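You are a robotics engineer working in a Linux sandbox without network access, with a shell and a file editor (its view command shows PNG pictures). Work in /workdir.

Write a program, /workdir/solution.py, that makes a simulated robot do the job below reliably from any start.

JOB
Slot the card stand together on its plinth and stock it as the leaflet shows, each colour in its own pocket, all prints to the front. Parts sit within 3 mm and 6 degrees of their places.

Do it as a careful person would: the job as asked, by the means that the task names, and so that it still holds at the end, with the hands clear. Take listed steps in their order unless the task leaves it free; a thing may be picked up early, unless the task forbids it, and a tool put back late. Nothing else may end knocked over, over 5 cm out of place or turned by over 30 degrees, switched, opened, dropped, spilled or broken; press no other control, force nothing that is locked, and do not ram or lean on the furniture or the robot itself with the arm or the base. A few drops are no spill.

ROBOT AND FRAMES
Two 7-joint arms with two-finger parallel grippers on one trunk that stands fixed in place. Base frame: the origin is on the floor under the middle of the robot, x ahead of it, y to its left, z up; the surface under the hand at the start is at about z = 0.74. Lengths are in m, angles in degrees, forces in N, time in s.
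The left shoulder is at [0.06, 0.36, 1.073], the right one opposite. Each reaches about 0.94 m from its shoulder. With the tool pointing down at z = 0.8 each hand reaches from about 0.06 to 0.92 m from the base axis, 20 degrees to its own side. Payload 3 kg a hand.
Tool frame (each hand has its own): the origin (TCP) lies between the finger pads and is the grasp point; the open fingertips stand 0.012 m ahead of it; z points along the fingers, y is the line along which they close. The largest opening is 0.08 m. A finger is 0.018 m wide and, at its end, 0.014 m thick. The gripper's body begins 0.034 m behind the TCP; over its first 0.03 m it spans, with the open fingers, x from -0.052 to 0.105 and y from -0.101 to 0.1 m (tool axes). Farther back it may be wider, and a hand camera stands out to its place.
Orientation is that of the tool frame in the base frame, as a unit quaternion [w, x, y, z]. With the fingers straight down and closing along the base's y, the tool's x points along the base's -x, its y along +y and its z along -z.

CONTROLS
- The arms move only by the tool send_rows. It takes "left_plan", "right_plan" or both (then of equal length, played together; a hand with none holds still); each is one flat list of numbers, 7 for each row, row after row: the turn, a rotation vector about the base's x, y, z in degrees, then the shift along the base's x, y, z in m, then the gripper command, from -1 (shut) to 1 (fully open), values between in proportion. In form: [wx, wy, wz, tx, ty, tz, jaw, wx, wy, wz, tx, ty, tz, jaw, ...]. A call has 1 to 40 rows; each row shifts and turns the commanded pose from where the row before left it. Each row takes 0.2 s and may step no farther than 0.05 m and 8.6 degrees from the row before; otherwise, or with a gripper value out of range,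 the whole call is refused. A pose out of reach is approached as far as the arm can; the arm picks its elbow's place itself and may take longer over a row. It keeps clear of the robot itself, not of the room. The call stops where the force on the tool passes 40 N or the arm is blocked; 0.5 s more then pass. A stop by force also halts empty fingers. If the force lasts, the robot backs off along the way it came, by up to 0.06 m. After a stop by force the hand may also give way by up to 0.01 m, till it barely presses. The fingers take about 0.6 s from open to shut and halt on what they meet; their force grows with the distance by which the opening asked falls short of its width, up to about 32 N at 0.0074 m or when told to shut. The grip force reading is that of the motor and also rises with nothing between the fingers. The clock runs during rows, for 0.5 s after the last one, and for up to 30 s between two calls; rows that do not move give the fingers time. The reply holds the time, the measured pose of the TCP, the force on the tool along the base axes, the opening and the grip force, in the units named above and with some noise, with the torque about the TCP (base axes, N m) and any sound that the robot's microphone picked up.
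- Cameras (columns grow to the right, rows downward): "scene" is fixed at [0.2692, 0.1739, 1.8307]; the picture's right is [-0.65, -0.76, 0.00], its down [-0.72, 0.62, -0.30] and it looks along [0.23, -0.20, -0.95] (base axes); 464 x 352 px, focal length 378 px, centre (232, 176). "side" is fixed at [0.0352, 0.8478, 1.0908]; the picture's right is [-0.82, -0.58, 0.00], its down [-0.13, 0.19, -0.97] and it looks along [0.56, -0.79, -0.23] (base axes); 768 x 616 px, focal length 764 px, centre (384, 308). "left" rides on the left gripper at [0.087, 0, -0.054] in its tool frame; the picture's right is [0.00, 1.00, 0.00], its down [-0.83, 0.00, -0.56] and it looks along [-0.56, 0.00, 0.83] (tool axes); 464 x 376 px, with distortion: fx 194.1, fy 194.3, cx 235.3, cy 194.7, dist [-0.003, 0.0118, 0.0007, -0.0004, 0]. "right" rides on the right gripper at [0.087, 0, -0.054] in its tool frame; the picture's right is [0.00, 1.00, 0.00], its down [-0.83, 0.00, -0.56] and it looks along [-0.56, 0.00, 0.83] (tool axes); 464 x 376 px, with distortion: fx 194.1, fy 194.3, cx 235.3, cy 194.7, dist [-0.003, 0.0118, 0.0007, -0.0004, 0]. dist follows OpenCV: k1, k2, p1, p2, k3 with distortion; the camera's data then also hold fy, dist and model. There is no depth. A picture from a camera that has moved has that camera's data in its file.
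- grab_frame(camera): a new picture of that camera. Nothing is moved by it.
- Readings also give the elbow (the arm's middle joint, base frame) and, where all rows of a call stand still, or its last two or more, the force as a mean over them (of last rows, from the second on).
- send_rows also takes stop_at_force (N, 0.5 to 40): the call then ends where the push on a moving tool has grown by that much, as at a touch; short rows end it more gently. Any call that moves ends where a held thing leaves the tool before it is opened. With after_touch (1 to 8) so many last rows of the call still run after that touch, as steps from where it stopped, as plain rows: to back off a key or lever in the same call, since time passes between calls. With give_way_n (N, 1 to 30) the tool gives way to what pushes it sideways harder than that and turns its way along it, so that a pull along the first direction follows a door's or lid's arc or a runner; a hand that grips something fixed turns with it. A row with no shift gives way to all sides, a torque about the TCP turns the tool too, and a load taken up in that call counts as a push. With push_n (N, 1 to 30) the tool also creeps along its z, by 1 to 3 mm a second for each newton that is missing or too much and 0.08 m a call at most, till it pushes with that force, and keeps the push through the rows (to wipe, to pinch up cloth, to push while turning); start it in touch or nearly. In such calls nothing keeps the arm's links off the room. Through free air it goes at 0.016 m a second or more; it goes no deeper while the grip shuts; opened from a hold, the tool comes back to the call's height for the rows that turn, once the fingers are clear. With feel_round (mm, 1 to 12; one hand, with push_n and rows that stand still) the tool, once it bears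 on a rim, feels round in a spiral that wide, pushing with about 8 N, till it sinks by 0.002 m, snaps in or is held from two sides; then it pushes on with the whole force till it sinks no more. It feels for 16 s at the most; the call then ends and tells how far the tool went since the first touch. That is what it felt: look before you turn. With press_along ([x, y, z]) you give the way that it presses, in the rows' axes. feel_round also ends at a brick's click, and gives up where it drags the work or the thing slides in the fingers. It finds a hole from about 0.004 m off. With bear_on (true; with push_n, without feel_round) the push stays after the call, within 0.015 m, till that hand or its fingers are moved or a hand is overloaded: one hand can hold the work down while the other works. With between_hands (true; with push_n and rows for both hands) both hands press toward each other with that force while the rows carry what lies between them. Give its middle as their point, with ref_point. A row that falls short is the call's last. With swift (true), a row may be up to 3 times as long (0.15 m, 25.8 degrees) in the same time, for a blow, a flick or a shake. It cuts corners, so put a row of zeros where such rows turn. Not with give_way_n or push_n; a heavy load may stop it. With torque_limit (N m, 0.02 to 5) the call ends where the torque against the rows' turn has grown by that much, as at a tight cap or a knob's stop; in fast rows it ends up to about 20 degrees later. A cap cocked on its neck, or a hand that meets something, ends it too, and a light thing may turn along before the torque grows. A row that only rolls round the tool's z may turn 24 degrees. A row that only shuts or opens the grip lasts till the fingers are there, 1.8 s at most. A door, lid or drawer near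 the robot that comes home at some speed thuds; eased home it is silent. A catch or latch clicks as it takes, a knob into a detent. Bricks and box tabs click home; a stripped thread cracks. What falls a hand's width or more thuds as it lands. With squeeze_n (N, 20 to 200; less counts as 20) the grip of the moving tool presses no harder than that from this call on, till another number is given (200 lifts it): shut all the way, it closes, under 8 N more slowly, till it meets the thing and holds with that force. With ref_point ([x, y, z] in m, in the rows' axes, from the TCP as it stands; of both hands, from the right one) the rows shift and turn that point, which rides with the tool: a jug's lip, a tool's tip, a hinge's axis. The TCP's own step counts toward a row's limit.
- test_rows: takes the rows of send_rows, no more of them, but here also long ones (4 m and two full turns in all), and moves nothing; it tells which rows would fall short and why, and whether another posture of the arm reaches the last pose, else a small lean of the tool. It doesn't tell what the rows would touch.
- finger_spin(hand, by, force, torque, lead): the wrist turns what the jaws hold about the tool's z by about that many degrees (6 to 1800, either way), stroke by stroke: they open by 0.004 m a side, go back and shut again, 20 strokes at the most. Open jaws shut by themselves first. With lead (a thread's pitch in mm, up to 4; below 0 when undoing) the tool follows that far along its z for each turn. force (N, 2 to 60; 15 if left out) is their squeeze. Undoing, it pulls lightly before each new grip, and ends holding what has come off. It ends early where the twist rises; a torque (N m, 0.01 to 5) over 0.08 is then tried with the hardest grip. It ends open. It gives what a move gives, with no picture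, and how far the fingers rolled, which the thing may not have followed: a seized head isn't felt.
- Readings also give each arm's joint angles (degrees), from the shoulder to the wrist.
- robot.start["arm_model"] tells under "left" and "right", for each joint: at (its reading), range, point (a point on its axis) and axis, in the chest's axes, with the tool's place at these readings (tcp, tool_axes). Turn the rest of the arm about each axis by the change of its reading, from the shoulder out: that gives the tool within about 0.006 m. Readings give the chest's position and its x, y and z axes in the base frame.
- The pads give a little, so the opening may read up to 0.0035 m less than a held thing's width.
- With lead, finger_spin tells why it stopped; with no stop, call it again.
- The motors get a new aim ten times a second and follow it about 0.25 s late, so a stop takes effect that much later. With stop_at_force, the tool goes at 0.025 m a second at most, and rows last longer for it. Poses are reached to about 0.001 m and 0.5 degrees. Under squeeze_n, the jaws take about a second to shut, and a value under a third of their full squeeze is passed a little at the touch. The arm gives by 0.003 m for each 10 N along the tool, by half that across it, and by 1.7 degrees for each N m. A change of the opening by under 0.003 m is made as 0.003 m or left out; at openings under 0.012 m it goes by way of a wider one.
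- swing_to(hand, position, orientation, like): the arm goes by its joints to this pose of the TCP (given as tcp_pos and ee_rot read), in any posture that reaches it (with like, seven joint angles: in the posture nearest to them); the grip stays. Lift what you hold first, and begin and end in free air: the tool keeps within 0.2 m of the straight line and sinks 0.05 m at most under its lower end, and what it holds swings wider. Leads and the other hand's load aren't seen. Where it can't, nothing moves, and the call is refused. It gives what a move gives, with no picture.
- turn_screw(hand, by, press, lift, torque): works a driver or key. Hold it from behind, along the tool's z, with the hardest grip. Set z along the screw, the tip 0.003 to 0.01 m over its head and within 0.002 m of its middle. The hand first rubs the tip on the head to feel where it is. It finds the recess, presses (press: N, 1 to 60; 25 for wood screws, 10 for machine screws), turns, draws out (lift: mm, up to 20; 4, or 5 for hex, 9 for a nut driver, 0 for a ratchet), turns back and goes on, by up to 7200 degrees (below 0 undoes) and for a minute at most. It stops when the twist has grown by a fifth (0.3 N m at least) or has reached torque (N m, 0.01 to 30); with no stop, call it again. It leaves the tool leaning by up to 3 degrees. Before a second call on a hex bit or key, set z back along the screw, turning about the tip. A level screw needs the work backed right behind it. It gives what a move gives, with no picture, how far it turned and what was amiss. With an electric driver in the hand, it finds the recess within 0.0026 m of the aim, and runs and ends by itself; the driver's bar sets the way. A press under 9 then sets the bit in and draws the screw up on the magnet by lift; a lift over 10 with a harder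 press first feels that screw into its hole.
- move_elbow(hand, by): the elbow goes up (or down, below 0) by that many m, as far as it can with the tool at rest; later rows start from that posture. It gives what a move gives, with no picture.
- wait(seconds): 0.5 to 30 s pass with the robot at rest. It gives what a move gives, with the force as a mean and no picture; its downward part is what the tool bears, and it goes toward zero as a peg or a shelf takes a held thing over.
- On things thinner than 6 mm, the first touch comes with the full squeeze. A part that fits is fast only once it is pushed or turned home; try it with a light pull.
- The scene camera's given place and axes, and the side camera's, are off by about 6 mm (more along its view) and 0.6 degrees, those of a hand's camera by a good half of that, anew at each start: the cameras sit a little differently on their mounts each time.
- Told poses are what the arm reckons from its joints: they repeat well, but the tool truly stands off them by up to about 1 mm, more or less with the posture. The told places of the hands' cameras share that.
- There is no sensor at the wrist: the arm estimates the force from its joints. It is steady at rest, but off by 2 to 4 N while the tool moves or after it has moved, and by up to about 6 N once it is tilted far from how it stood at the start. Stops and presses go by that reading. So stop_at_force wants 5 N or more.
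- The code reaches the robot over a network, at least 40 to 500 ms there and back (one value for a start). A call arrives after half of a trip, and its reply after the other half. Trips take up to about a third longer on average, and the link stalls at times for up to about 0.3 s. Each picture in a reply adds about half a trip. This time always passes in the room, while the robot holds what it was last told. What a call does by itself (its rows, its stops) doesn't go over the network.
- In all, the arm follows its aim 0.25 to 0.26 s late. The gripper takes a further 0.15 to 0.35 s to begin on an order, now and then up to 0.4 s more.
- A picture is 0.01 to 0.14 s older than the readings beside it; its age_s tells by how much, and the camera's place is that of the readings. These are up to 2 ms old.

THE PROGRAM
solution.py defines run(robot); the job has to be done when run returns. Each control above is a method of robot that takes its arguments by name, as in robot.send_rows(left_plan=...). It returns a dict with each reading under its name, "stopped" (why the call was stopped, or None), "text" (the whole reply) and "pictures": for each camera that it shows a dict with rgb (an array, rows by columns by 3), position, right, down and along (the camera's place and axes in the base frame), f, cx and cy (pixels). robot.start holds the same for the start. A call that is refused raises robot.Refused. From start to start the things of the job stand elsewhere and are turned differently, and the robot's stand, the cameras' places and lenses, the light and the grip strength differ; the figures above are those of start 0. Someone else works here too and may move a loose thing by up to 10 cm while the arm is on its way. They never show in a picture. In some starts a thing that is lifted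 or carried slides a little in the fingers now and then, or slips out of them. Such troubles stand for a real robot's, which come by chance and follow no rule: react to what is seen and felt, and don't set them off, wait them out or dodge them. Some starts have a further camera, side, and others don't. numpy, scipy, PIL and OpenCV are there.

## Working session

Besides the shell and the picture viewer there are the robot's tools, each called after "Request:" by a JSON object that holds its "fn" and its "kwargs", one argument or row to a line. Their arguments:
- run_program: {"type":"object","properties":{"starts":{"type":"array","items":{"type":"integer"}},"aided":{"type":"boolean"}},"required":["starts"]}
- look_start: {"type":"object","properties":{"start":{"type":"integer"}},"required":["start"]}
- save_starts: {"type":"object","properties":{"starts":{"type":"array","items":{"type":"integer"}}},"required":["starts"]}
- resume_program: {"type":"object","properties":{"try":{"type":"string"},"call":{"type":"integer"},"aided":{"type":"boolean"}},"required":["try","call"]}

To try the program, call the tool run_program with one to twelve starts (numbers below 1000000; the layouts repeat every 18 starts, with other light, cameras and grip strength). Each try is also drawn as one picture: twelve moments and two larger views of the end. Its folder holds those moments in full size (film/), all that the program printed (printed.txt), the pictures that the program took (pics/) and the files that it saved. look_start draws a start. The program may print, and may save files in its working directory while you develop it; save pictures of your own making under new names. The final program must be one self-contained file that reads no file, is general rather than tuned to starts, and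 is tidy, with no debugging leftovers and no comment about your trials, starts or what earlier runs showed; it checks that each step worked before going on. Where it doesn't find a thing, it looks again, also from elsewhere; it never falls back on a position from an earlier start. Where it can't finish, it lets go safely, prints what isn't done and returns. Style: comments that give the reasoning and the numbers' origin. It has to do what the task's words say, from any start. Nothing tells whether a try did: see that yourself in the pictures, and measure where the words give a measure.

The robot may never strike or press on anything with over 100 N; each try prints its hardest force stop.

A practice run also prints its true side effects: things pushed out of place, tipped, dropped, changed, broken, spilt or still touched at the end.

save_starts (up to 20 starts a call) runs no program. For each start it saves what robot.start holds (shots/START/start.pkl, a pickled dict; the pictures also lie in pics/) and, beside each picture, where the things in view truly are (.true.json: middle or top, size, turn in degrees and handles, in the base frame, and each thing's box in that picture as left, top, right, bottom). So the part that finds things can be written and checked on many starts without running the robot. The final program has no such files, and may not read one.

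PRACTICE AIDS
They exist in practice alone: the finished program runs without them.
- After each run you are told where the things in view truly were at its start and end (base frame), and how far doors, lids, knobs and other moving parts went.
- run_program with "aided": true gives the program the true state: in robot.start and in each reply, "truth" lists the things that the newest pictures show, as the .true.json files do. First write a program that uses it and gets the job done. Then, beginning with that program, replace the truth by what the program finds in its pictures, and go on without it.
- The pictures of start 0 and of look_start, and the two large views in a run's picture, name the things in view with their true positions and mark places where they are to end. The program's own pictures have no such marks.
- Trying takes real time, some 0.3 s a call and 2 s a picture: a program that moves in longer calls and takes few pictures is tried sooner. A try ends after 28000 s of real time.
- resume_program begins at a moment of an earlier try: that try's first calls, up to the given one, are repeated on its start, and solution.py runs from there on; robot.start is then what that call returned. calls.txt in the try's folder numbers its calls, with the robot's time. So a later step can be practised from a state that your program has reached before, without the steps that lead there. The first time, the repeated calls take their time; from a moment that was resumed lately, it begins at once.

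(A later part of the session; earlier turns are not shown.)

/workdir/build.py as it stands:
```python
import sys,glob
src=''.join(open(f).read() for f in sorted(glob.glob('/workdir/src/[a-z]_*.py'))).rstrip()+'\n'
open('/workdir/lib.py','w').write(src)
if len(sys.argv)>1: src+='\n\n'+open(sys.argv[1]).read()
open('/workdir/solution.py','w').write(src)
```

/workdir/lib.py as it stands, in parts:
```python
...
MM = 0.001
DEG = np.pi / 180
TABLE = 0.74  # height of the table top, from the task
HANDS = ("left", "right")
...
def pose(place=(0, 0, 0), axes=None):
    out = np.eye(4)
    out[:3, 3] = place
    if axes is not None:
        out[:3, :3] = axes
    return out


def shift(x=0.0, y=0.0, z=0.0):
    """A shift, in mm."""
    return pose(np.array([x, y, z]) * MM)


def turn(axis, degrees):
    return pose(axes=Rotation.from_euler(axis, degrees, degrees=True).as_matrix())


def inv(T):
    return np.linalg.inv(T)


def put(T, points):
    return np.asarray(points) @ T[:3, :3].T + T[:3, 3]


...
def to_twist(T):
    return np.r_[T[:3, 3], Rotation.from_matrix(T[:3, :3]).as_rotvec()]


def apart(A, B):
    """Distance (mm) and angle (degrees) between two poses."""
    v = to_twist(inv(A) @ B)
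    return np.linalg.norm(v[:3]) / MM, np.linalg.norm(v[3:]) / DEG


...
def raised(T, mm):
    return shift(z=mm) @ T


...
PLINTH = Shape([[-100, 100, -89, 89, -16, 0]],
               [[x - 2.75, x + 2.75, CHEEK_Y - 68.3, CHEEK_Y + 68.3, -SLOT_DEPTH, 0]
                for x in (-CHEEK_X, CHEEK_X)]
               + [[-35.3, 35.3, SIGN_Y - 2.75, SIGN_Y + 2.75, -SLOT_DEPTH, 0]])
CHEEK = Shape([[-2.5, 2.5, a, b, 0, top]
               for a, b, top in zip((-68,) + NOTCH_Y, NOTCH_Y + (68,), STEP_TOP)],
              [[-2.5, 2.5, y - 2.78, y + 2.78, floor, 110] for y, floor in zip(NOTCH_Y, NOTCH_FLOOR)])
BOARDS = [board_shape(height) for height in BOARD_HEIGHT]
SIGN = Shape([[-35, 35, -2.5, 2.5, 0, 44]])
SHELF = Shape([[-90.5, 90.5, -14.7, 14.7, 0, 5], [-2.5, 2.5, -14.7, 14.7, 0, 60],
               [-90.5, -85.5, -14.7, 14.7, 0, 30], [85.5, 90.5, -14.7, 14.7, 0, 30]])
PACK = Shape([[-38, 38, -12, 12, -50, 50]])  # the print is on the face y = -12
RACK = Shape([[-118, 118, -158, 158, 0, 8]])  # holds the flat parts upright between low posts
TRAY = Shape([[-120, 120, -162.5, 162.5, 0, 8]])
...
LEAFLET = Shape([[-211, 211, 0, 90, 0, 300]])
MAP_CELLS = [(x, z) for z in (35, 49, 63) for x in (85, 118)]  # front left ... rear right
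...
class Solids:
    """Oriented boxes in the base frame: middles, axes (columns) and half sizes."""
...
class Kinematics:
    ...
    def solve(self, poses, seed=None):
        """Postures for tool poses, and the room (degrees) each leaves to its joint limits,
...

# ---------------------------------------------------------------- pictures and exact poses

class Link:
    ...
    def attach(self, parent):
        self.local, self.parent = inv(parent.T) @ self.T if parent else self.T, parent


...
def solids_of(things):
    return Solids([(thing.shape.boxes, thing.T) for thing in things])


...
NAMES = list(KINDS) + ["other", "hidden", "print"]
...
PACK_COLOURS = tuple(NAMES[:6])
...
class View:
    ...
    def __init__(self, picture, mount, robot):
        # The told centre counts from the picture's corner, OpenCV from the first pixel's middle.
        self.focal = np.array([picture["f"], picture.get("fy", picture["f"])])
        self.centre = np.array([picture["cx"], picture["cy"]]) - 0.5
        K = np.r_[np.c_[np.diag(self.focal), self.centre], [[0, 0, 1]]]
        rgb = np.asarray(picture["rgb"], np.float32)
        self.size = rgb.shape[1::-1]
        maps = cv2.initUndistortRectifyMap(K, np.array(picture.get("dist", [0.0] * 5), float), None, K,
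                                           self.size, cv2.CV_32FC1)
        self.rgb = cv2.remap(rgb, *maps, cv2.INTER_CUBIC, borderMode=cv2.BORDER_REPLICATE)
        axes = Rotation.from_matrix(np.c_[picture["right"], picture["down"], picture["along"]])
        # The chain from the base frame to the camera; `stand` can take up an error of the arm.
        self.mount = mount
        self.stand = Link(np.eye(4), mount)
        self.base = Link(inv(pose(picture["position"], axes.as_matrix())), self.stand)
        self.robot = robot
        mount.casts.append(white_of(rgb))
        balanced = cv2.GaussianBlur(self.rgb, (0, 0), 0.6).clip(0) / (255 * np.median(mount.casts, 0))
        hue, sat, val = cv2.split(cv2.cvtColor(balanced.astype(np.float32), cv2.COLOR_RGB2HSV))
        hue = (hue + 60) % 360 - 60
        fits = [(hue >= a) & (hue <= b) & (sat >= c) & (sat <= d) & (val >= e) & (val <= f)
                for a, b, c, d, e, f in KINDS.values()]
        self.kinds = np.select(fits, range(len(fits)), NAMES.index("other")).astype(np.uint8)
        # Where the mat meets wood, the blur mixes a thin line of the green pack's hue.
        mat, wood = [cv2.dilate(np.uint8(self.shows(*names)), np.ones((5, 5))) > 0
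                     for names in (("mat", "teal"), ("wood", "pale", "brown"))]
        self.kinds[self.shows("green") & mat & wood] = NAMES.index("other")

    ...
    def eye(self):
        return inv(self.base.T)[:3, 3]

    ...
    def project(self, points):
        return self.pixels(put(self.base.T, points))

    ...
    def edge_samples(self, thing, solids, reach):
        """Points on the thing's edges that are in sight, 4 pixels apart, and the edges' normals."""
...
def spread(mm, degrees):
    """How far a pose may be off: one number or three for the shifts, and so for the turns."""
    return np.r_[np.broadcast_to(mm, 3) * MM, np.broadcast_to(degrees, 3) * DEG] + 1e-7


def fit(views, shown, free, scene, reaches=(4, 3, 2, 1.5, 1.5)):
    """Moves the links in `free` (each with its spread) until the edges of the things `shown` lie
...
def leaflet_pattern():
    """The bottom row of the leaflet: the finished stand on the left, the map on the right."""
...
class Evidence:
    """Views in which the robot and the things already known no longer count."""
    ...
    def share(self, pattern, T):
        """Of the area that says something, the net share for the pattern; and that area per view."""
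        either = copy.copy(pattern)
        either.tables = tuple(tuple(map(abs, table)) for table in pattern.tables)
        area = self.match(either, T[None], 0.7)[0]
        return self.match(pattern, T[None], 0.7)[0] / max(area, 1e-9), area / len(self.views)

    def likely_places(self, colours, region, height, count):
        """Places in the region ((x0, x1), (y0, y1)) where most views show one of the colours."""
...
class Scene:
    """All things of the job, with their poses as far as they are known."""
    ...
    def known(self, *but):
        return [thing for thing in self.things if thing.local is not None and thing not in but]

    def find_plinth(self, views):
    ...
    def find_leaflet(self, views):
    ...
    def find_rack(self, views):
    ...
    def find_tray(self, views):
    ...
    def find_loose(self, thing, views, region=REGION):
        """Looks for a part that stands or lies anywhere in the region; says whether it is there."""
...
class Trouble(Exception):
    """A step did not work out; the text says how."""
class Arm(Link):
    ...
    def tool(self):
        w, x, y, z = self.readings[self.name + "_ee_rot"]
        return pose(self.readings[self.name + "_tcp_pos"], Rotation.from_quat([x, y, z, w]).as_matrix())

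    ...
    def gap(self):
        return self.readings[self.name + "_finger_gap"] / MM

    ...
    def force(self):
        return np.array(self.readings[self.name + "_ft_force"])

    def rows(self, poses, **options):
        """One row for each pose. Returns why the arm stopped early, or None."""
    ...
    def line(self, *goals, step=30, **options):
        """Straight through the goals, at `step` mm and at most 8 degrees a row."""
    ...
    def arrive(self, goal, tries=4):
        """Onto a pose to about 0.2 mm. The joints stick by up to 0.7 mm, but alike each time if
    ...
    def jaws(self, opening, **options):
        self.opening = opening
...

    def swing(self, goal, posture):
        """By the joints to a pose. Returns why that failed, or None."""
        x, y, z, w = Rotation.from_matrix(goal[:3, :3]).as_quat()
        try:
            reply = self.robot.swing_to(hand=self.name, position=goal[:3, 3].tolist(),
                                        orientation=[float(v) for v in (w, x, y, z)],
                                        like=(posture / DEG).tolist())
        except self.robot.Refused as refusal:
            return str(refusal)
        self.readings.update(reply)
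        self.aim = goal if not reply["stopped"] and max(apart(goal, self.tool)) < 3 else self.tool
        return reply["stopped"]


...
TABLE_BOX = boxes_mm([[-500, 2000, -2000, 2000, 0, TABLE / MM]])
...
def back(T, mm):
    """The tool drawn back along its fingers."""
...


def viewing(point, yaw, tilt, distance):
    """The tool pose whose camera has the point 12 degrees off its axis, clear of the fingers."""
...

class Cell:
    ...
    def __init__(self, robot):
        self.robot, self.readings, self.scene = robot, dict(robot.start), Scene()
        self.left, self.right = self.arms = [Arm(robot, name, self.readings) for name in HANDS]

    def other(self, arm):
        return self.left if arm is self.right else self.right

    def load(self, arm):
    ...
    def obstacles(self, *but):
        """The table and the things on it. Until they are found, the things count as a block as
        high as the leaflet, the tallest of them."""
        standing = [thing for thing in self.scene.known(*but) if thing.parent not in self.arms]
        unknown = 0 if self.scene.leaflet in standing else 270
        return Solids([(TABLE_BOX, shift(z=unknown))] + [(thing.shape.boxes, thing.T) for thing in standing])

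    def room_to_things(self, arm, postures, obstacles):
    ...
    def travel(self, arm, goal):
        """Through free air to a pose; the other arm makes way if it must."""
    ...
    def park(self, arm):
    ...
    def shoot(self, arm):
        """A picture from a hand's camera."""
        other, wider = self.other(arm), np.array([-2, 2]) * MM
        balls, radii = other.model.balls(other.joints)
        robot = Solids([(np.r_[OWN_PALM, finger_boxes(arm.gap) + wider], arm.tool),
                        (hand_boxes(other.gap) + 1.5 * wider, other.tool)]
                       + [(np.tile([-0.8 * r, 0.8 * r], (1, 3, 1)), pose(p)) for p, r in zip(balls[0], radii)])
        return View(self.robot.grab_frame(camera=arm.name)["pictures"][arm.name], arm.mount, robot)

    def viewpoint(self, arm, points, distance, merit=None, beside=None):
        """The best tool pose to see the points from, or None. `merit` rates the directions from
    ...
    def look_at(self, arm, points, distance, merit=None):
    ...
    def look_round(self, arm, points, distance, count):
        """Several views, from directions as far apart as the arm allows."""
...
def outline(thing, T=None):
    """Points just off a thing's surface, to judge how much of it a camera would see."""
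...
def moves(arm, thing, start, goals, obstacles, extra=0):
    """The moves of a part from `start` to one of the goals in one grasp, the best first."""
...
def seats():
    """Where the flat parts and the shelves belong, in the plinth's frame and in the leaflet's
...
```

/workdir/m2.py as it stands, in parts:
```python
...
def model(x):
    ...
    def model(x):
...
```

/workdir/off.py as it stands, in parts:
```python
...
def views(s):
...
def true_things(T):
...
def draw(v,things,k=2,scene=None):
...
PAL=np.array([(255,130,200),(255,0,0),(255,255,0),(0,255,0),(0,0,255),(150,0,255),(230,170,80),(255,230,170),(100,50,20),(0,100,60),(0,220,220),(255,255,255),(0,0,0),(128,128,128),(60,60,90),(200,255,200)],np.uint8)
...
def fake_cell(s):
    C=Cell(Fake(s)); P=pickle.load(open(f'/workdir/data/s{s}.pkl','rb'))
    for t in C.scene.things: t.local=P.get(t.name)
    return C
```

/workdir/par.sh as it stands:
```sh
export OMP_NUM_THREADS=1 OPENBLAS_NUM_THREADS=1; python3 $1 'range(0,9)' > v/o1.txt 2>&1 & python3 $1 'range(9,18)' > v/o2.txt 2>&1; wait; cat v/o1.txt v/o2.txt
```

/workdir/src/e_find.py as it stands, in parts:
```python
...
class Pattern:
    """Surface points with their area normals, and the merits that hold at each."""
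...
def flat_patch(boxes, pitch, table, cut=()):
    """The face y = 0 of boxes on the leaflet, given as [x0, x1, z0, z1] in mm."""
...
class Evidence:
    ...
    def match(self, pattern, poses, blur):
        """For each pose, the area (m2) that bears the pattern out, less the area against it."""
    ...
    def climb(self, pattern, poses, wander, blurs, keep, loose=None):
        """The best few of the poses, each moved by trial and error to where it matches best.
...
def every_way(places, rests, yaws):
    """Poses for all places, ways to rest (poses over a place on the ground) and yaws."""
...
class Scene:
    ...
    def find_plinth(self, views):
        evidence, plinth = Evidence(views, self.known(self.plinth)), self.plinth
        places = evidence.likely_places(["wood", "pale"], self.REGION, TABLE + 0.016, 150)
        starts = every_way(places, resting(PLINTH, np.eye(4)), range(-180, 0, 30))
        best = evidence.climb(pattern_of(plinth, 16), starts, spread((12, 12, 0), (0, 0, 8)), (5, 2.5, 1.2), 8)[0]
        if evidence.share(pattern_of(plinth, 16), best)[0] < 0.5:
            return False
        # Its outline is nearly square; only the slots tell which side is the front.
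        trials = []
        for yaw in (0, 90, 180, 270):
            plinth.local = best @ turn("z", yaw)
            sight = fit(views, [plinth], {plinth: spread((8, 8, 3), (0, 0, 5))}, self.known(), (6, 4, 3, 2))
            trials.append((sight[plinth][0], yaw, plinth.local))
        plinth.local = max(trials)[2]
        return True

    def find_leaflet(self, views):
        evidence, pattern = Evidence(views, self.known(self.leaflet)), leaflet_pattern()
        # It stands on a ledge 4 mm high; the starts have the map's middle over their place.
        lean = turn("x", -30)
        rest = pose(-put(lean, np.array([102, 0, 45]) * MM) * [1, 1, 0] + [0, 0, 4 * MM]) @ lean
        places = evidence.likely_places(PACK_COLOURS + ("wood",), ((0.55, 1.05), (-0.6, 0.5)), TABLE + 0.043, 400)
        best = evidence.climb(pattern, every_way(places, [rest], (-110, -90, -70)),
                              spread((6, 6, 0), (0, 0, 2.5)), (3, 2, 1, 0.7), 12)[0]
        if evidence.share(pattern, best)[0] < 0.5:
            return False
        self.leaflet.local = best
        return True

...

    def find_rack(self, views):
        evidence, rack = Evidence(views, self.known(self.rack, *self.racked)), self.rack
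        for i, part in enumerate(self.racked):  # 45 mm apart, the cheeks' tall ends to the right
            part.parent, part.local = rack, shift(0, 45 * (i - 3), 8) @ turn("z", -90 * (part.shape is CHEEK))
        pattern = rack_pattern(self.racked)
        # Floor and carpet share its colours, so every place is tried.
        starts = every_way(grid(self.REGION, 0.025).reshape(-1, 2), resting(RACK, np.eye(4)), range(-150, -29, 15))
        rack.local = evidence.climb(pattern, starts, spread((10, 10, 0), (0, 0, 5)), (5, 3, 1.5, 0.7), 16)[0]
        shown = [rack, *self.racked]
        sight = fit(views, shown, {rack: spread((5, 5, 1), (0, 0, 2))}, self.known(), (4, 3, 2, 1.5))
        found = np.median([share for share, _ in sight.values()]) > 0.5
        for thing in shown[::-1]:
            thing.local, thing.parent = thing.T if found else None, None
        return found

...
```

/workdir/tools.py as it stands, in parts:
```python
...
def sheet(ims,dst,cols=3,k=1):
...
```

```bash
cd /workdir && cat > t2.py <<'E'
from off import *
s=13
V,m,T=views(s); th=true_things(T); S=Scene()
H=V[:5]+V[9:12]
ok=S.find_plinth(H); P=S.plinth
fit(H,[P],{P:spread((10,10,.3),(.1,.1,3)),m['left']:spread(4,.5),m['right']:spread(4,.5)},S.known(),(6,4,3,2))
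S.find_leaflet(H); ref=pickle.load(open(f'data/s{s}.pkl','rb'))['leaflet']
E=Evidence(H,[P]); pat=leaflet_pattern()
print(S.leaflet.T[:3,3],ref[:3,3],E.share(pat,S.leaflet.T),E.share(pat,ref))
pl=E.likely_places(PACK_COLOURS + ("wood",), ((0.55, 1.05), (-0.6, 0.5)), TABLE + 0.043, 4000)
print(np.argmin(np.linalg.norm(pl-put(ref,np.array([102,0,45])*MM),axis=1)))
sheet([draw(V[i],S.known(),1) for i in (2,3,11)]+[PAL[V[i].kinds] for i in (2,3,11)],'v/a.png',3)
E
python t2.py
```

```text
[ 0.72 -0.15  0.74] [0.73 0.05 0.74] (np.float64(0.7919497600729524), np.float64(0.009993618761654943)) (np.float64(0.7793975136492958), np.float64(0.01079945353558287))
27
```

View /workdir/v/a.png

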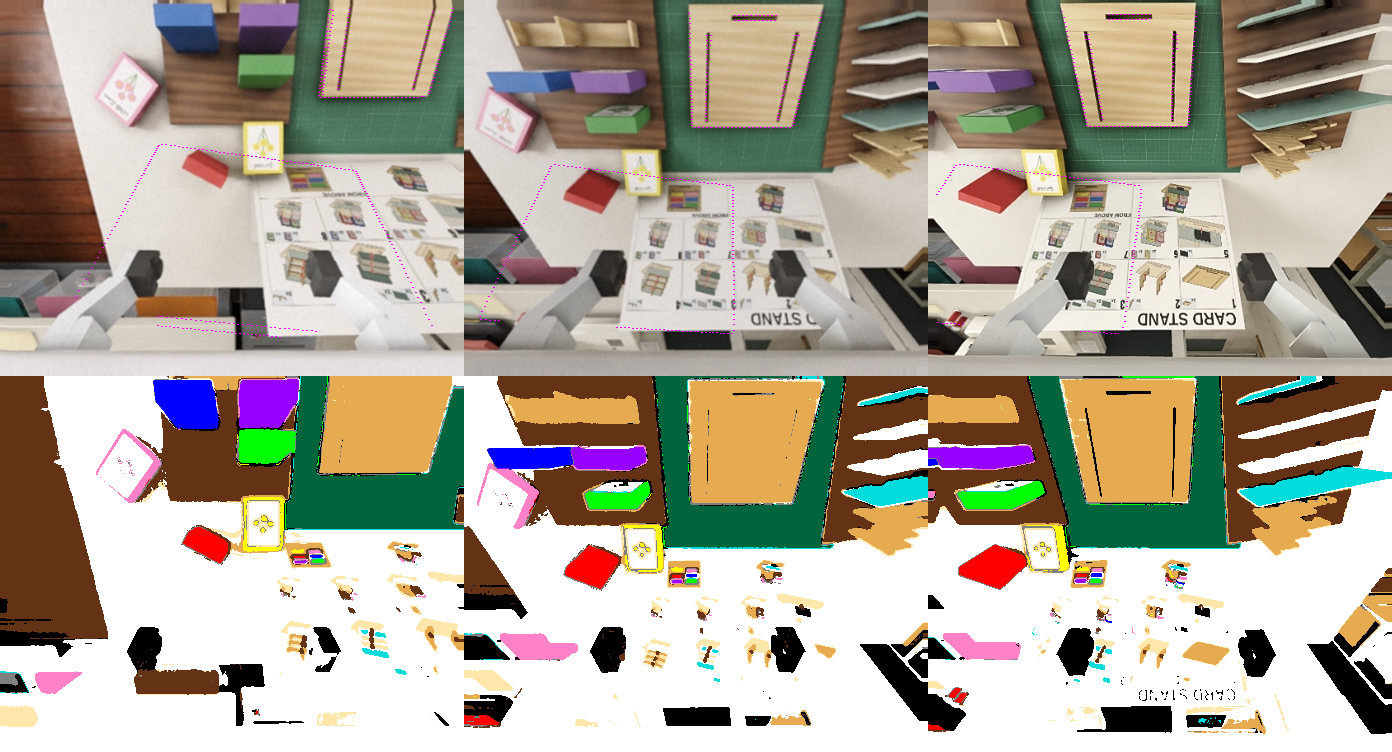

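```bash
cd /workdir && python - <<'E'
p='src/e_find.py'; s=open(p).read()
a=s.index('        best = evidence.climb(pattern, every_way(places, [rest], (-110')
b=s.index('    def find_rack')
s=s[:a]+'''        starts = every_way(places, [rest], (-110, -90, -70))
        for _ in range(4):
            best = evidence.climb(pattern, starts, spread((6, 6, 0), (0, 0, 2.5)), (3, 2, 1, 0.7), 12)[0]
            colours = self._map_colours(evidence, best).sum(0)
            # A pack that stands there looks much like the map, but has one colour only.
            if evidence.share(pattern, best)[0] > 0.5 and (colours > 0.03 * colours.sum()).sum() >= 4:
                self.leaflet.local = best
                return True
            starts = starts[np.linalg.norm(starts[:, :2, 3] - best[:2, 3], axis=1) > 0.05]
        return False

    @staticmethod
    def _map_colours(evidence, leaflet):
        """How much of each pack colour (columns) shows in each of the map's cells (rows)."""
        areas = np.zeros((6, 6))
        for (i, (x, z)), (j, colour) in itertools.product(enumerate(MAP_CELLS), enumerate(PACK_COLOURS)):
            only = tuple(float(name == colour) for name in NAMES)
            cell = Pattern(flat_patch([[x - 11, x + 11, z - 3, z + 3]], 3, only))
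            areas[i, j] = evidence.match(cell, leaflet[None], 0.7)[0]
        return areas

    def read_map(self, views):
        """The packs in the order of the map's cells, or None if the views leave a doubt."""
        areas = self._map_colours(Evidence(views, self.known(self.leaflet)), self.leaflet.T)
        order = areas.argmax(1)
        clear = len(set(order)) == 6 and (areas.max(1) > 0.6 * areas.sum(1)).all()
        return [self.packs[j] for j in order] if clear else None

'''+s[b:]
open(p,'w').write(s)
E
python build.py; cat > t2.py <<'E'
from off import *
import sys,time
for s in eval(sys.argv[1]):
    V,m,T=views(s); th=true_things(T); S=Scene(); o=[s]; t0=time.time()
    H=V[:5]+V[9:12]
    ok=S.find_plinth(H); o+=[ok]
    P=S.plinth
    fit(H,[P],{P:spread((10,10,.3),(.1,.1,3)),m['left']:spread(4,.5),m['right']:spread(4,.5)},S.known(),(6,4,3,2))
    o+=[np.round(apart(th[0].T,P.T),1)]
    ok=S.find_leaflet(H); ref=pickle.load(open(f'data/s{s}.pkl','rb'))['leaflet']
    o+=[ok and np.round(apart(ref,S.leaflet.T),1)]
    mp=ok and S.read_map(H); o+=[mp and ''.join(p.colour[0] for p in mp)]
    print(*o,round(time.time()-t0,1))
E
bash par.sh t2.py
```

```text
0 True [3.9 0.2] [3.  0.8] pybrgp 0.9
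1 True [3.4 0.5] [0.2 0.9] None 0.9
2 True [1.8 0.3] [3.5 1.7] pybrgp 0.9
3 True [6.5 0.4] [0.5 0.4] pybrgp 0.9
4 True [2.2 0.1] [2.  1.6] pybrgp 0.9
5 True [3.6 0.5] [4.5 0.7] pybrgp 0.9
6 True [4.9 0.4] [2.9 0.1] pybrgp 0.9
7 True [2.3 0.4] [1.8 0.7] pybrgp 0.9
8 True [1.6 0.2] [3.8 0.6] pybrgp 0.8
9 True [2.1 0.2] [2.7 0.7] pybrgp 0.9
10 True [4.1 0.2] [2.8 1.7] pybrgp 0.9
11 True [  4.5 179.6] [4.4 2.3] pybrgp 0.9
12 True [6.5 0. ] [5.5 1.4] None 0.9
13 True [2.9 0.4] [1.8 0.2] pybrgp 1.0
14 True [4.9 0.4] [3.  0.2] pybrgp 0.9
15 True [5.6 0.1] [3.2 0. ] pybrgp 0.9
16 True [1.8 0.4] [5.8 1.7] pybrgp 0.9
17 True [4.1 0.2] [2.9 1.4] pybrgp 0.8
```

```bash
cd /workdir && python - <<'E'
p='src/g_cell.py'; s=open(p).read()
s=s.replace('''        """The table and the things on it. Until they are found, the things count as a block as
        high as the leaflet, the tallest of them."""
        standing = [thing for thing in self.scene.known(*but) if thing.parent not in self.arms]
        unknown = 0 if self.scene.leaflet in standing else 270
        return Solids([(TABLE_BOX, shift(z=unknown))] + [(thing.shape.boxes, thing.T) for thing in standing])
''','''        standing = [thing for thing in self.scene.known(*but) if thing.parent not in self.arms]
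        return Solids([(TABLE_BOX, shift(z=self.unseen))] + [(thing.shape.boxes, thing.T) for thing in standing])
''')
s=s.replace('''for name in HANDS]

    def other''','''for name in HANDS]
        self.unseen = 270  # mm: how tall a thing not yet found can be; at first, the leaflet

    def other''')
open(p,'w').write(s)
E
cat > src/i_watch.py <<'E'
# ---------------------------------------------------------------- knowing where things are

# Places on the table (x, y to the arm's own side) and the tool's tilt for each. Seen from 0.44 m
# they cover all that the arms reach, and every place there from several sides.
SWEEP = ((0.45, 0.1, 5), (0.67, 0.02, 0), (0.71, 0.2, 15), (0.67, 0.48, 15), (0.46, 0.36, 8), (0.34, 0.45, 25))
ON_TABLE = spread((10, 10, 0.3), (0.1, 0.1, 3))  # a thing that lies flat, roughly placed
MOUNT = spread(4, 0.5)     # a hand camera's told place, from the task
STAND = spread(0.4, 0.06)  # the arm's own error, from posture to posture


class Watch(Cell):
    """Finds the things and keeps track of them."""

    def sweep(self, yaw=0):
        views = []
        for arm in self.arms[::-1]:
            self.park(self.other(arm))
            for x, y, tilt in SWEEP:
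                tool = viewing(np.array([x, y * arm.model.side, TABLE]), yaw, tilt, 0.44)
                if arm.model.solve(tool)[1][0] > 0:
                    self.travel(arm, tool)
                    views.append(self.shoot(arm))
        return views

    def calibrate(self, arm):
        """Fits the camera's true place on the hand to views of the plinth from four sides."""
        plinth, scene = self.scene.plinth, self.scene.known()
        self.park(self.other(arm))
        views = self.look_round(arm, outline(plinth), 0.21, 4)
        trials, guess = [], (plinth.local, arm.mount.local)
        for yaw in (0, 90, 180, 270):  # close views settle which side is the front
            plinth.local, arm.mount.local = guess[0] @ turn("z", yaw), guess[1]
            free = {plinth: ON_TABLE, arm.mount: MOUNT}
            fit(views, [plinth], free, scene, (8, 6, 4, 3))
            sight = fit(views, [plinth], {**free, **{view.stand: STAND for view in views}}, scene, (2, 1.5, 1.5))
            trials.append((sight[plinth][0], yaw, plinth.local, arm.mount.local, [view.stand.local for view in views]))
            for view in views:
                view.stand.local = np.eye(4)
        share, _, plinth.local, arm.mount.local, _ = max(trials)
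        if share < 0.5:
            raise Trouble("the plinth is not where it was first seen")
        return views

    def survey(self):
        scene = self.scene
        views = self.sweep()
        if not scene.find_plinth(views):
            raise Trouble("the plinth is not in sight")
        fit(views, [scene.plinth], {scene.plinth: ON_TABLE, **{arm.mount: MOUNT for arm in self.arms}},
            scene.known(), (6, 4, 3, 2))
        if not scene.find_leaflet(views):
            raise Trouble("the leaflet is not in sight")
        self.unseen = 120  # a cheek in the rack
        close = self.calibrate(self.left) + self.calibrate(self.right)
        views += close
        if not scene.find_rack(views):
            raise Trouble("the rack is not in sight")
        for thing in scene.packs + scene.shelves:
            if not scene.find_loose(thing, views):
                raise Trouble(f"the {thing.name} is not in sight")
        scene.find_tray(views)
        scene.find_leaflet(views)
        self.stock = scene.read_map(views)
        self.unseen = 0
        return views
E
cat > devlib.py <<'E'
# dev only: appended to the program by build.py; logging, snapshots, resume
import pickle, time, os, sys, traceback
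np.set_printoptions(precision=2,suppress=True,linewidth=200)
LOG=open('log.txt','a')
def note(*a):
    print(f'[{Rb.n}]',*a,file=LOG,flush=True)
class Rb:
    n=0; truth=None
    def __init__(s,r): s.r=r; s.start=r.start; s.Refused=r.Refused; Rb.truth=r.start.get('truth')
    def __getattr__(s,k):
        if k.startswith('__'): raise AttributeError(k)
        f=getattr(s.r,k)
        def g(**kw):
            Rb.n+=1
            try: rp=f(**kw)
            except s.Refused as e: note('  REFUSED',k,e); raise
            Rb.truth=rp.get('truth',Rb.truth)
            if k!='grab_frame':
                h=kw.get('hand') or ('left' if 'left_plan' in kw else 'right')
                o={a:b for a,b in kw.items() if not a.endswith('_plan') and a not in('hand','position','orientation','like')}
                extra=[f'{a}:{b}' for a,b in rp.items() if not a.startswith(('left_','right_','chest')) and a not in('time_s','text','pictures','truth','stopped')]
                note('  ',k[:5],h[0],len(kw.get(h+'_plan',[]))//7,o or '','t',rp['time_s'],np.round(np.array(rp[h+'_tcp_pos'])*1e3,1),'F',rp[h+'_ft_force'],'gap',round(rp[h+'_finger_gap']*1e3,1),(rp['stopped'] or '')[:150],*extra)
            return rp
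        return g
def ov(v,things,k=2,scene=None):
    im=cv2.resize(np.clip(v.rgb,0,255).astype(np.uint8),None,fx=k,fy=k,interpolation=cv2.INTER_CUBIC); S=solids_of(scene or things)
    for t in things:
        P,n=v.edge_samples(t,S,1.5)
        for u in v.project(put(t.T,P)):
            x,y=np.round((u+.5)*k-.5).astype(int); im[y,x:x+2]=(255,0,255)
    return im
def save_ov(tag,views,things,scene=None,k=2):
    cv2.imwrite(f'o{Rb.n:04d}_{tag}.jpg',np.hstack([ov(v,things,k,scene) for v in views])[...,::-1],[cv2.IMWRITE_JPEG_QUALITY,92])
def strip(job,f):
    r=job.robot; job.robot=None
    for a in job.arms: a.robot=None
    job.readings.pop('pictures',None)
    try: f()
    finally:
        job.robot=r
        for a in job.arms: a.robot=r
class Pk(pickle.Pickler):
    def persistent_id(s,o):
        if isinstance(o,Shape):
            return next((i for i,x in enumerate(SHAPES) if x is o),None)
        if isinstance(o,type) and globals().get(o.__name__) is o and o.__module__==__name__: return o.__name__
class Un(pickle.Unpickler):
    def persistent_load(s,i): return SHAPES[i] if isinstance(i,int) else globals()[i]
SHAPES=[PLINTH,CHEEK,SIGN,SHELF,PACK,RACK,TRAY,LEAFLET,*BOARDS]
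def snap(job,tag,extra=None):
    def f():
        with open(f's{Rb.n:04d}_{tag}.pkl','wb') as o: Pk(o).dump((job,extra))
    strip(job,f)
def unsnap(path,robot=None):
    job,extra=Un(open(path,'rb')).load(); job.robot=robot
    for a in job.arms: a.robot=robot
    Rb.n=int(os.path.basename(path)[1:5])
    return job,extra
_fit=fit
def fit(views,shown,free,scene,reaches=(4,3,2,1.5,1.5)):
    b={l:l.local for l in free}; r=_fit(views,shown,free,scene,reaches)
    note('    fit',len(views),' '.join(f'{t.name}:{s:.2f}/{int(c)}' for t,(s,c) in r.items()),'|',' '.join(f'{getattr(l,"name",type(l).__name__)}{np.round(to_twist(inv(b[l])@l.local)/np.r_[[MM]*3,[DEG]*3],2)}' for l in list(free)[:3]))
    return r
E
cat > build.py <<'E'
import sys,glob
src='\n\n\n'.join(open(f).read().strip('\n') for f in sorted(glob.glob('/workdir/src/[a-z]_*.py')))+'\n'
open('/workdir/lib.py','w').write(src)
dev=open('/workdir/devlib.py').read()
open('/workdir/libdev.py','w').write(src+dev.replace("open('log.txt','a')","sys.stdout"))
if len(sys.argv)>1: src+='\n\n'+dev+open(sys.argv[1]).read()
open('/workdir/solution.py','w').write(src)
E
cat > x1.py <<'E'
def run(robot):
    robot=Rb(robot); J=Watch(robot); t0=time.time()
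    try:
        V=J.survey()
        note('stock',[p.colour for p in J.stock or []],time.time()-t0)
        for a in J.arms: note(a.name,to_twist(a.mount.local)/np.r_[[MM]*3,[DEG]*3])
        from tools import sheet
        sheet([ov(v,J.scene.known(),1) for v in V],'all.png',4)
        snap(J,'survey')
    except Exception: note(traceback.format_exc()); print('EXC')
E
sed -i '1a import sys; sys.path.insert(0,"/workdir")' devlib.py; python build.py x1.py
```

```text
(no output)
```

Request:
{"fn": "run_program", "kwargs": {
  "starts": [0,2]
}}

```text
start 0: the program ran to its end; ended at 69 s after 47 calls; force stops 0; side effects: none; picture: runs/010_start0/film.png
truly, at the start (base frame, m): card stand plinth middle [0.516, -0.044, 0.748], turned -94.0 degrees; price sign middle [0.38, 0.315, 0.77], turned -72.0 degrees; low cross board middle [0.423, 0.329, 0.777], turned -72.0 degrees; cross board middle [0.466, 0.342, 0.792], turned -72.0 degrees; cross board middle [0.509, 0.356, 0.792], turned -72.0 degrees; tall cross board middle [0.552, 0.37, 0.797], turned -72.0 degrees; stepped cheek middle [0.595, 0.384, 0.802], turned -72.0 degrees; stepped cheek middle [0.637, 0.398, 0.802], turned -72.0 degrees; pocket shelf middle [0.3, -0.325, 0.773], turned -87.0 degrees; pocket shelf middle [0.404, -0.31, 0.778], turned -90.0 degrees; pocket shelf middle [0.463, -0.31, 0.778], turned -90.0 degrees; note card pack middle [0.578, -0.366, 0.798], turned -90.0 degrees; note card pack middle [0.632, -0.24, 0.798], turned 72.0 degrees; note card pack middle [0.522, -0.366, 0.798], turned -90.0 degrees; note card pack middle [0.7, -0.311, 0.79], turned -121.0 degrees; note card pack middle [0.578, -0.254, 0.798], turned -90.0 degrees
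truly, at the end (base frame, m): card stand plinth middle [0.516, -0.044, 0.748], turned -94.0 degrees; price sign middle [0.38, 0.315, 0.77], turned -72.0 degrees; low cross board middle [0.423, 0.329, 0.777], turned -72.0 degrees; cross board middle [0.466, 0.342, 0.792], turned -72.0 degrees; cross board middle [0.509, 0.356, 0.792], turned -72.0 degrees; tall cross board middle [0.552, 0.37, 0.797], turned -72.0 degrees; stepped cheek middle [0.595, 0.384, 0.802], turned -72.0 degrees; stepped cheek middle [0.637, 0.398, 0.802], turned -72.0 degrees; pocket shelf middle [0.3, -0.325, 0.773], turned -87.0 degrees; pocket shelf middle [0.404, -0.31, 0.778], turned -90.0 degrees; pocket shelf middle [0.463, -0.31, 0.778], turned -90.0 degrees; note card pack middle [0.578, -0.366, 0.798], turned -90.0 degrees; note card pack middle [0.632, -0.24, 0.798], turned 72.0 degrees; note card pack middle [0.522, -0.366, 0.798], turned -90.0 degrees; note card pack middle [0.7, -0.311, 0.79], turned -121.0 degrees; note card pack middle [0.578, -0.254, 0.798], turned -90.0 degrees

start 2: the program ran to its end; ended at 66 s after 46 calls; force stops 0; side effects: none; picture: runs/010_start2/film.png
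truly, at the start (base frame, m): card stand plinth middle [0.618, -0.04, 0.748], turned -95.0 degrees; price sign middle [0.48, 0.283, 0.77], turned -70.0 degrees; low cross board middle [0.522, 0.298, 0.777], turned -70.0 degrees; cross board middle [0.564, 0.314, 0.792], turned -70.0 degrees; cross board middle [0.607, 0.329, 0.792], turned -70.0 degrees; tall cross board middle [0.649, 0.344, 0.797], turned -70.0 degrees; stepped cheek middle [0.691, 0.359, 0.802], turned -70.0 degrees; stepped cheek middle [0.734, 0.374, 0.802], turned -70.0 degrees; pocket shelf middle [0.455, -0.375, 0.778], turned -86.0 degrees; pocket shelf middle [0.504, -0.31, 0.778], turned -90.0 degrees; pocket shelf middle [0.572, -0.337, 0.778], turned -94.0 degrees; note card pack middle [0.796, -0.441, 0.79], turned -54.0 degrees; note card pack middle [0.804, -0.347, 0.79], turned 29.0 degrees; note card pack middle [0.622, -0.366, 0.798], turned -90.0 degrees; note card pack middle [0.813, -0.219, 0.768], turned 50.0 degrees; note card pack middle [0.678, -0.254, 0.798], turned -90.0 degrees
truly, at the end (base frame, m): card stand plinth middle [0.618, -0.04, 0.748], turned -95.0 degrees; price sign middle [0.48, 0.283, 0.77], turned -70.0 degrees; low cross board middle [0.522, 0.298, 0.777], turned -70.0 degrees; cross board middle [0.564, 0.314, 0.792], turned -70.0 degrees; cross board middle [0.607, 0.329, 0.792], turned -70.0 degrees; tall cross board middle [0.649, 0.344, 0.797], turned -70.0 degrees; stepped cheek middle [0.691, 0.359, 0.802], turned -70.0 degrees; stepped cheek middle [0.734, 0.374, 0.802], turned -70.0 degrees; pocket shelf middle [0.455, -0.375, 0.778], turned -86.0 degrees; pocket shelf middle [0.504, -0.31, 0.778], turned -90.0 degrees; pocket shelf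 middle [0.572, -0.337, 0.778], turned -94.0 degrees; note card pack middle [0.796, -0.441, 0.79], turned -54.0 degrees; note card pack middle [0.804, -0.347, 0.79], turned 29.0 degrees; note card pack middle [0.622, -0.366, 0.798], turned -90.0 degrees; note card pack middle [0.813, -0.219, 0.768], turned 50.0 degrees; note card pack middle [0.678, -0.254, 0.798], turned -90.0 degrees
```

```bash
cd /workdir; cut -c1-260 runs/010_start2/log.txt | grep -v "swing" | head -120
```

```text
[1]    send_ l 2  t 1.0 [ 661.2  161.4 1039.3] F [1.4, -1.2, -1.2] gap 79.9  left joints allow a turn about the tool's z of:[230.0, -100.0]
[3]    send_ r 1  t 4.2 [ 556.3 -246.5 1046. ] F [-0.1, 0.1, -1.1] gap 79.9  right joints allow a turn about the tool's z of:[100.0, -220.0]
[28]     fit 12 plinth:0.75/1367 | plinth[ 0.87  4.09 -3.61 -0.   -0.    0.06]
[28]     fit 12 plinth:0.47/1427 | plinth[-0.59  5.44  2.51  0.    0.   -0.15]
[28]     fit 12 plinth:0.74/1345 | plinth[-0.85 -4.14 -3.73 -0.    0.    0.06]
[28]     fit 12 plinth:0.39/1412 | plinth[ 1.38 -3.79  2.6  -0.   -0.    2.44]
[28]     fit 12 plinth:0.96/1401 | plinth[ 5.21 -2.22  0.51  0.13 -0.01 -0.18] Mount[ 3.04  3.76  0.42  0.19  0.3  -0.08] Mount[-1.7   3.44 -4.66  0.45  0.34 -0.19]
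[36]     fit 4 plinth:1.00/995 | plinth[-0.24  0.57  3.24 -0.07  0.02 -0.12] Mount[-0.21 -4.44  2.3  -0.12  0.01 -0.17]
[36]     fit 4 plinth:1.00/1084 | plinth[ 0.    0.03  0.09 -0.04  0.    0.01] Mount[ 0.15 -0.95  0.08 -0.17 -0.04  0.01] Link[ 0.13 -0.   -0.1   0.01  0.01  0.  ]
[36]     fit 4 plinth:0.40/1025 | plinth[ 0.63  0.8  -0.23 -0.43  0.17  0.99] Mount[ 2.64  4.14 -6.57 -0.19 -1.38  0.53]
[36]     fit 4 plinth:0.44/1135 | plinth[ 0.66 -0.26  0.06 -0.06  0.07 -0.1 ] Mount[-2.08  0.24 -1.04  0.    0.39  0.03] Link[ 0.01  0.15  0.14 -0.02 -0.02  0.02]
[36]     fit 4 plinth:0.88/1002 | plinth[ 0.24 -0.6   3.23  0.07 -0.03 -0.17] Mount[-0.36 -4.49  2.26 -0.13  0.05 -0.19]
[36]     fit 4 plinth:0.88/1091 | plinth[0.   0.01 0.09 0.03 0.   0.08] Mount[ 0.36 -0.92  0.1  -0.17 -0.09  0.05] Link[ 0.12 -0.01 -0.1   0.01  0.01  0.  ]
[36]     fit 4 plinth:0.43/1013 | plinth[ 0.17 -0.81 -1.04  0.5  -0.15  1.18] Mount[ 0.57  3.77 -5.12 -0.39 -1.2   0.69]
[36]     fit 4 plinth:0.44/1123 | plinth[-0.54  0.06 -0.09  0.07 -0.01 -0.14] Mount[-0.97 -0.88 -0.65 -0.22  0.26  0.  ] Link[-0.11  0.37  0.06 -0.03 -0.02 -0.  ]
[46]     fit 4 plinth:1.00/1180 | plinth[-0.05  0.04 -0.37 -0.04  0.11  0.45] Mount[ 0.97 -4.11  1.89 -0.25 -0.37  0.26]
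[46]     fit 4 plinth:1.00/1241 | plinth[-0.1   0.01 -0.    0.03 -0.03 -0.08] Mount[-0.33 -0.29  0.01 -0.05  0.07 -0.03] Link[ 0.02  0.03 -0.12  0.01  0.    0.  ]
[46]     fit 4 plinth:0.36/1234 | plinth[-1.71 -0.86  0.58 -0.18 -0.19  0.76] Mount[-1.04  4.34 -4.72 -0.05 -0.32  0.71]
[46]     fit 4 plinth:0.37/1300 | plinth[-0.3   0.31  0.03 -0.08 -0.07 -0.54] Mount[ 1.54 -0.13  0.24 -0.04 -0.22 -0.55] Link[-0.11 -0.4   0.05  0.06 -0.01 -0.01]
[46]     fit 4 plinth:0.92/1138 | plinth[ 0.05 -0.06 -0.35  0.04 -0.11  0.5 ] Mount[ 1.16 -4.11  1.89 -0.25 -0.42  0.29]
[46]     fit 4 plinth:0.91/1218 | plinth[ 0.1   0.02  0.   -0.04  0.03 -0.12] Mount[-0.46 -0.28  0.02 -0.05  0.1  -0.06] Link[ 0.03  0.02 -0.12  0.01  0.   -0.  ]
[46]     fit 4 plinth:0.35/1247 | plinth[1.29 1.28 0.58 0.08 0.14 1.03] Mount[-1.46  4.79 -5.61  0.1  -0.3   1.05]
[46]     fit 4 plinth:0.38/1297 | plinth[-0.16  0.06  0.   -0.    0.05  0.37] Mount[ 1.08  0.06 -0.49  0.05 -0.33  0.33] Link[-0.05 -0.06 -0.28  0.02 -0.01 -0.02]
[46]     fit 20 rack:0.83/1059 price sign:0.82/165 board 1:0.95/381 board 2:0.98/416 board 3:0.98/315 board 4:0.89/319 cheek 1:0.93/176 cheek 2:0.66/220 | rack[-0.96  1.62 -0.49 -0.    0.   -0.58]
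[46]     fit 20 pink pack:0.76/278 | pink pack[ 0.    2.67 -0.6   4.33  0.83  4.91]
[46]     fit 20 red pack:0.89/500 | red pack[ 1.85  2.75  1.67 -0.26 -0.07 -4.1 ]
[46]     fit 20 yellow pack:0.83/357 | yellow pack[-0.43  0.05  0.07  1.08 -0.99 -1.62]
[46]     fit 20 green pack:0.84/608 | green pack[-0.06 -0.78  0.36  1.24 -0.63  0.08]
[46]     fit 20 blue pack:0.76/509 | blue pack[ 0.71  0.25 -0.36  0.19 -0.73  1.73]
[46]     fit 20 purple pack:0.83/631 | purple pack[0.36 0.33 0.49 1.14 1.34 2.16]
[46]     fit 20 shelf 1:0.88/663 | shelf 1[-1.14  0.45  1.76  4.56  2.27 -0.73]
[46]     fit 20 shelf 2:0.87/749 | shelf 2[ 1.25  0.35  0.49  0.84 -1.36 -0.08]
[46]     fit 20 shelf 3:0.88/394 | shelf 3[-2.57  0.37  3.04  1.19  2.77 -0.05]
[46]     fit 20 tray:0.74/1676 | tray[ 6.39 -1.55  0.    0.    0.    0.46]
[46] stock ['pink', 'yellow', 'blue', 'red', 'green', 'purple'] 67.74814057350159
[46] left [ 2.99 -1.63  2.79 -0.1   0.27 -0.24]
[46] right [-1.06 -0.98 -2.79  0.15  0.04  0.03]
```

View /workdir/runs/010_start2/all.png

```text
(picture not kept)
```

```bash
cd /workdir && python - <<'E'
p='src/i_watch.py'; s=open(p).read()
s=s.replace("ON_TABLE = spread((10, 10, 0.3), (0.1, 0.1, 3))","ON_TABLE = spread((10, 10, 1), (0.1, 0.1, 3))")
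s=s.replace("trials.append((sight[plinth][0], yaw, plinth.local, arm.mount.local, [view.stand.local for view in views]))","trials.append((sight[plinth][0], yaw, plinth.local, arm.mount.local))")
s=s.replace("share, _, plinth.local, arm.mount.local, _ = max(trials)","share, _, plinth.local, arm.mount.local = max(trials)")
s+='''
    def still_there(self, thing, views, play=spread(3, 3)):
        """Refits a thing near its last pose. None if the views show too little to tell."""
        before, known = thing.local, self.scene.known()
        sight = fit(views, [part for part in known if thing in part.chain], {thing: play}, known)
        good, count = np.sum([(share * count, count) for share, count in sight.values()], 0)
        if count >= 20 and good > 0.5 * count:
            return True
        thing.local = before
        return False if count >= 20 else None
'''
open(p,'w').write(s)
p='src/e_find.py'; s=open(p).read()
s=s.replace("{plinth: spread((8, 8, 3), (0, 0, 5))}","{plinth: spread((8, 8, 0), (0, 0, 5))}")
open(p,'w').write(s)
p='devlib.py'; s=open(p).read()
s=s.replace("if not a.startswith(('left_','right_','chest'))","if not a.startswith(('left_','right_','chest')) and 'joints allow' not in a")
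open(p,'w').write(s)
E
cat > src/j_job.py <<'E'
# ---------------------------------------------------------------- the job

STAND_OFF = 55  # mm before a grasp; no part reaches more than 30 mm past the TCP toward the palm


class Job(Watch):
    def best_move(self, thing, goals):
        options = [move for arm in self.arms for move in moves(arm, thing, thing.T, goals, self.obstacles(thing))[:1]]
        return min(options, key=lambda move: move.cost) if options else None

    def pick(self, thing, move, views):
        arm, grasp = move.arm, move.grasp
        arm.jaws(move.opening)
        self.travel(arm, back(thing.T @ grasp.T, STAND_OFF))
        view = self.shoot(arm)
        if self.still_there(thing, [view], spread(1.5, 1.5)) is False:
            raise Trouble(f"the {thing.name} has been moved")
        self.still_there(thing, views + [view])
        tool = thing.T @ grasp.T
        why = arm.line(back(tool, 35)) or arm.line(tool, step=5, stop_at_force=9)
        if why:
            raise Trouble(f"the fingers met something beside the {thing.name}")
        arm.jaws(0)
        if not -3.5 < arm.gap - grasp.width < 1.5:
            raise Trouble(f"the fingers missed the {thing.name}")
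        thing.local, thing.parent = inv(grasp.T), arm
        arm.line(raised(arm.aim, 40), step=10)
E
cat > x2.py <<'E'
def mm(T): return to_twist(T)/np.r_[[MM]*3,[DEG]*3]
def tight(J,part,seat,tag):
    S=J.scene; P=S.plinth
    arm0=J.best_move(part,[P.T@seat]+([P.T@seat@turn('z',180)] if part in S.boards else [])); arm=arm0.arm; obs=J.other(arm)
    V=[J.look_at(arm,outline(part),0.2)]
    J.still_there(part,V); save_ov(tag+'look',V,[part],S.known())
    mv=J.best_move(part,[arm0.goal]); arm=mv.arm; obs=J.other(arm); goal=inv(P.T)@mv.goal
    note(tag,arm.name,mv.cost,mv.opening,mv.release)
    J.pick(part,mv,V)
    depth=24 if part in S.boards else 12
    tool=lambda up: raised(P.T@goal@inv(part.local),up)
    J.travel(arm,tool(depth+25))
    q=arm.model.solve([tool(depth),tool(0),tool(80)],arm.joints)[0]
    foot=put(P.T@goal,np.array([[x,y,depth+2] for x,y in ([(s*4,t) for s in(-1,1) for t in(-70,0,70)] if part.shape is CHEEK else [(t,s*4) for s in(-1,1) for t in(-74,-66,66,74)])])*MM)
    n=(P.T@goal)[:3,0 if part.shape is CHEEK else 1]
    vp=J.viewpoint(obs,foot,0.18,lambda d:min(abs(d@n),0.6),q)
    J.travel(obs,vp)
    seated=[t for t in S.things if t.parent is P]
    def measure():
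        V=[J.shoot(arm),J.shoot(obs)]
        G=spread((1,.1,1),(.1,1.5,.1))
        Rg=abs(inv(part.local)[:3,:3]); G=np.r_[Rg@G[:3],Rg@G[3:]]
        fit(V,[P,part]+seated,{P:spread((1,1,.3),(.05,.05,.5)),part:G,V[1].stand:spread(1,.15),V[0].stand:spread(.05,.03),**{t:spread(.15,.1) for t in seated}},S.known(),(3,2,1.5,1.5))
        note('   rel',mm(inv(P.T@goal)@part.T),'dist',np.linalg.norm(V[1].eye-foot.mean(0)),'grip',mm(mv.grasp.T@part.local))
        return V
    V=measure(); save_ov(tag+'h0',V,[P,part]+seated,S.known())
    for i in range(2):
        arm.arrive(tool(depth+2)); V=measure()
    save_ov(tag+'h1',V,[P,part]+seated,S.known(),3)
    snap(J,tag+'hover',(part,goal,mv))
    why=arm.line(raised(arm.aim,-depth-4),step=2,stop_at_force=6)
    note('   felt',mm(inv(P.T@goal)@part.T))
    V=measure(); save_ov(tag+'h2',V,[P,part]+seated,S.known(),3)
    if mm(inv(P.T@goal)@part.T)[2]>3:
        arm.rows([arm.aim]*2,push_n=10,feel_round=2); arm.aim=arm.tool
        note('   felt',mm(inv(P.T@goal)@part.T)); V=measure()
        if mm(inv(P.T@goal)@part.T)[2]>3: raise Trouble('not in')
    arm.jaws(mv.grasp.width+mv.release-mv.grasp.width); part.attach(P)
    arm.line(back(arm.aim,STAND_OFF))
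    V=[J.shoot(arm),J.shoot(obs)]
    fit(V,[P,part]+seated,{P:spread((1,1,.3),(.05,.05,.5)),part:spread(1,1),V[1].stand:spread(1,.15)},S.known(),(3,2,1.5,1.5))
    note('   final',mm(inv(goal)@part.local))
def run(robot):
    robot=Rb(robot); J=Job(robot); t0=time.time()
    try:
        V=J.survey(); snap(J,'survey'); S=J.scene
        for i,(part,seat) in enumerate(zip(S.cheeks+S.boards,seats())):
            tight(J,part,seat,f'p{i}'); snap(J,f'done{i}')
    except Exception: note(traceback.format_exc()); print('EXC')
E
python build.py x2.py
```

```text
(no output)
```

Request:
{"fn": "run_program", "kwargs": {
  "starts": [0]
}}

```text
start 0: the program ran to its end; ended at 338 s after 224 calls; force stops 0; side effects: stand board2 is still touched; picture: runs/011_start0/film.png
truly, at the start (base frame, m): card stand plinth middle [0.516, -0.044, 0.748], turned -94.0 degrees; price sign middle [0.38, 0.315, 0.77], turned -72.0 degrees; low cross board middle [0.423, 0.329, 0.777], turned -72.0 degrees; cross board middle [0.466, 0.342, 0.792], turned -72.0 degrees; cross board middle [0.509, 0.356, 0.792], turned -72.0 degrees; tall cross board middle [0.552, 0.37, 0.797], turned -72.0 degrees; stepped cheek middle [0.595, 0.384, 0.802], turned -72.0 degrees; stepped cheek middle [0.637, 0.398, 0.802], turned -72.0 degrees; pocket shelf middle [0.3, -0.325, 0.773], turned -87.0 degrees; pocket shelf middle [0.404, -0.31, 0.778], turned -90.0 degrees; pocket shelf middle [0.463, -0.31, 0.778], turned -90.0 degrees; note card pack middle [0.578, -0.366, 0.798], turned -90.0 degrees; note card pack middle [0.632, -0.24, 0.798], turned 72.0 degrees; note card pack middle [0.522, -0.366, 0.798], turned -90.0 degrees; note card pack middle [0.7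, -0.311, 0.79], turned -121.0 degrees; note card pack middle [0.578, -0.254, 0.798], turned -90.0 degrees
truly, at the end (base frame, m): card stand plinth middle [0.518, -0.044, 0.748], turned -94.0 degrees; price sign middle [0.38, 0.315, 0.77], turned -72.0 degrees; low cross board middle [0.476, -0.041, 0.787], turned -94.0 degrees; cross board middle [0.512, -0.044, 0.802], turned -94.0 degrees; cross board middle [0.547, -0.046, 0.832], turned -94.0 degrees; tall cross board middle [0.552, 0.37, 0.797], turned -72.0 degrees; stepped cheek middle [0.525, -0.115, 0.799], turned -4.0 degrees; stepped cheek middle [0.534, 0.025, 0.799], turned -4.0 degrees; pocket shelf middle [0.3, -0.325, 0.773], turned -87.0 degrees; pocket shelf middle [0.404, -0.31, 0.778], turned -90.0 degrees; pocket shelf middle [0.463, -0.31, 0.778], turned -90.0 degrees; note card pack middle [0.578, -0.366, 0.798], turned -90.0 degrees; note card pack middle [0.632, -0.24, 0.798], turned 72.0 degrees; note card pack middle [0.522, -0.366, 0.798], turned -90.0 degrees; note card pack middle [0.7, -0.311, 0.79], turned -121.0 degrees; note card pack middle [0.578, -0.254, 0.798], turned -90.0 degrees
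EXC
```

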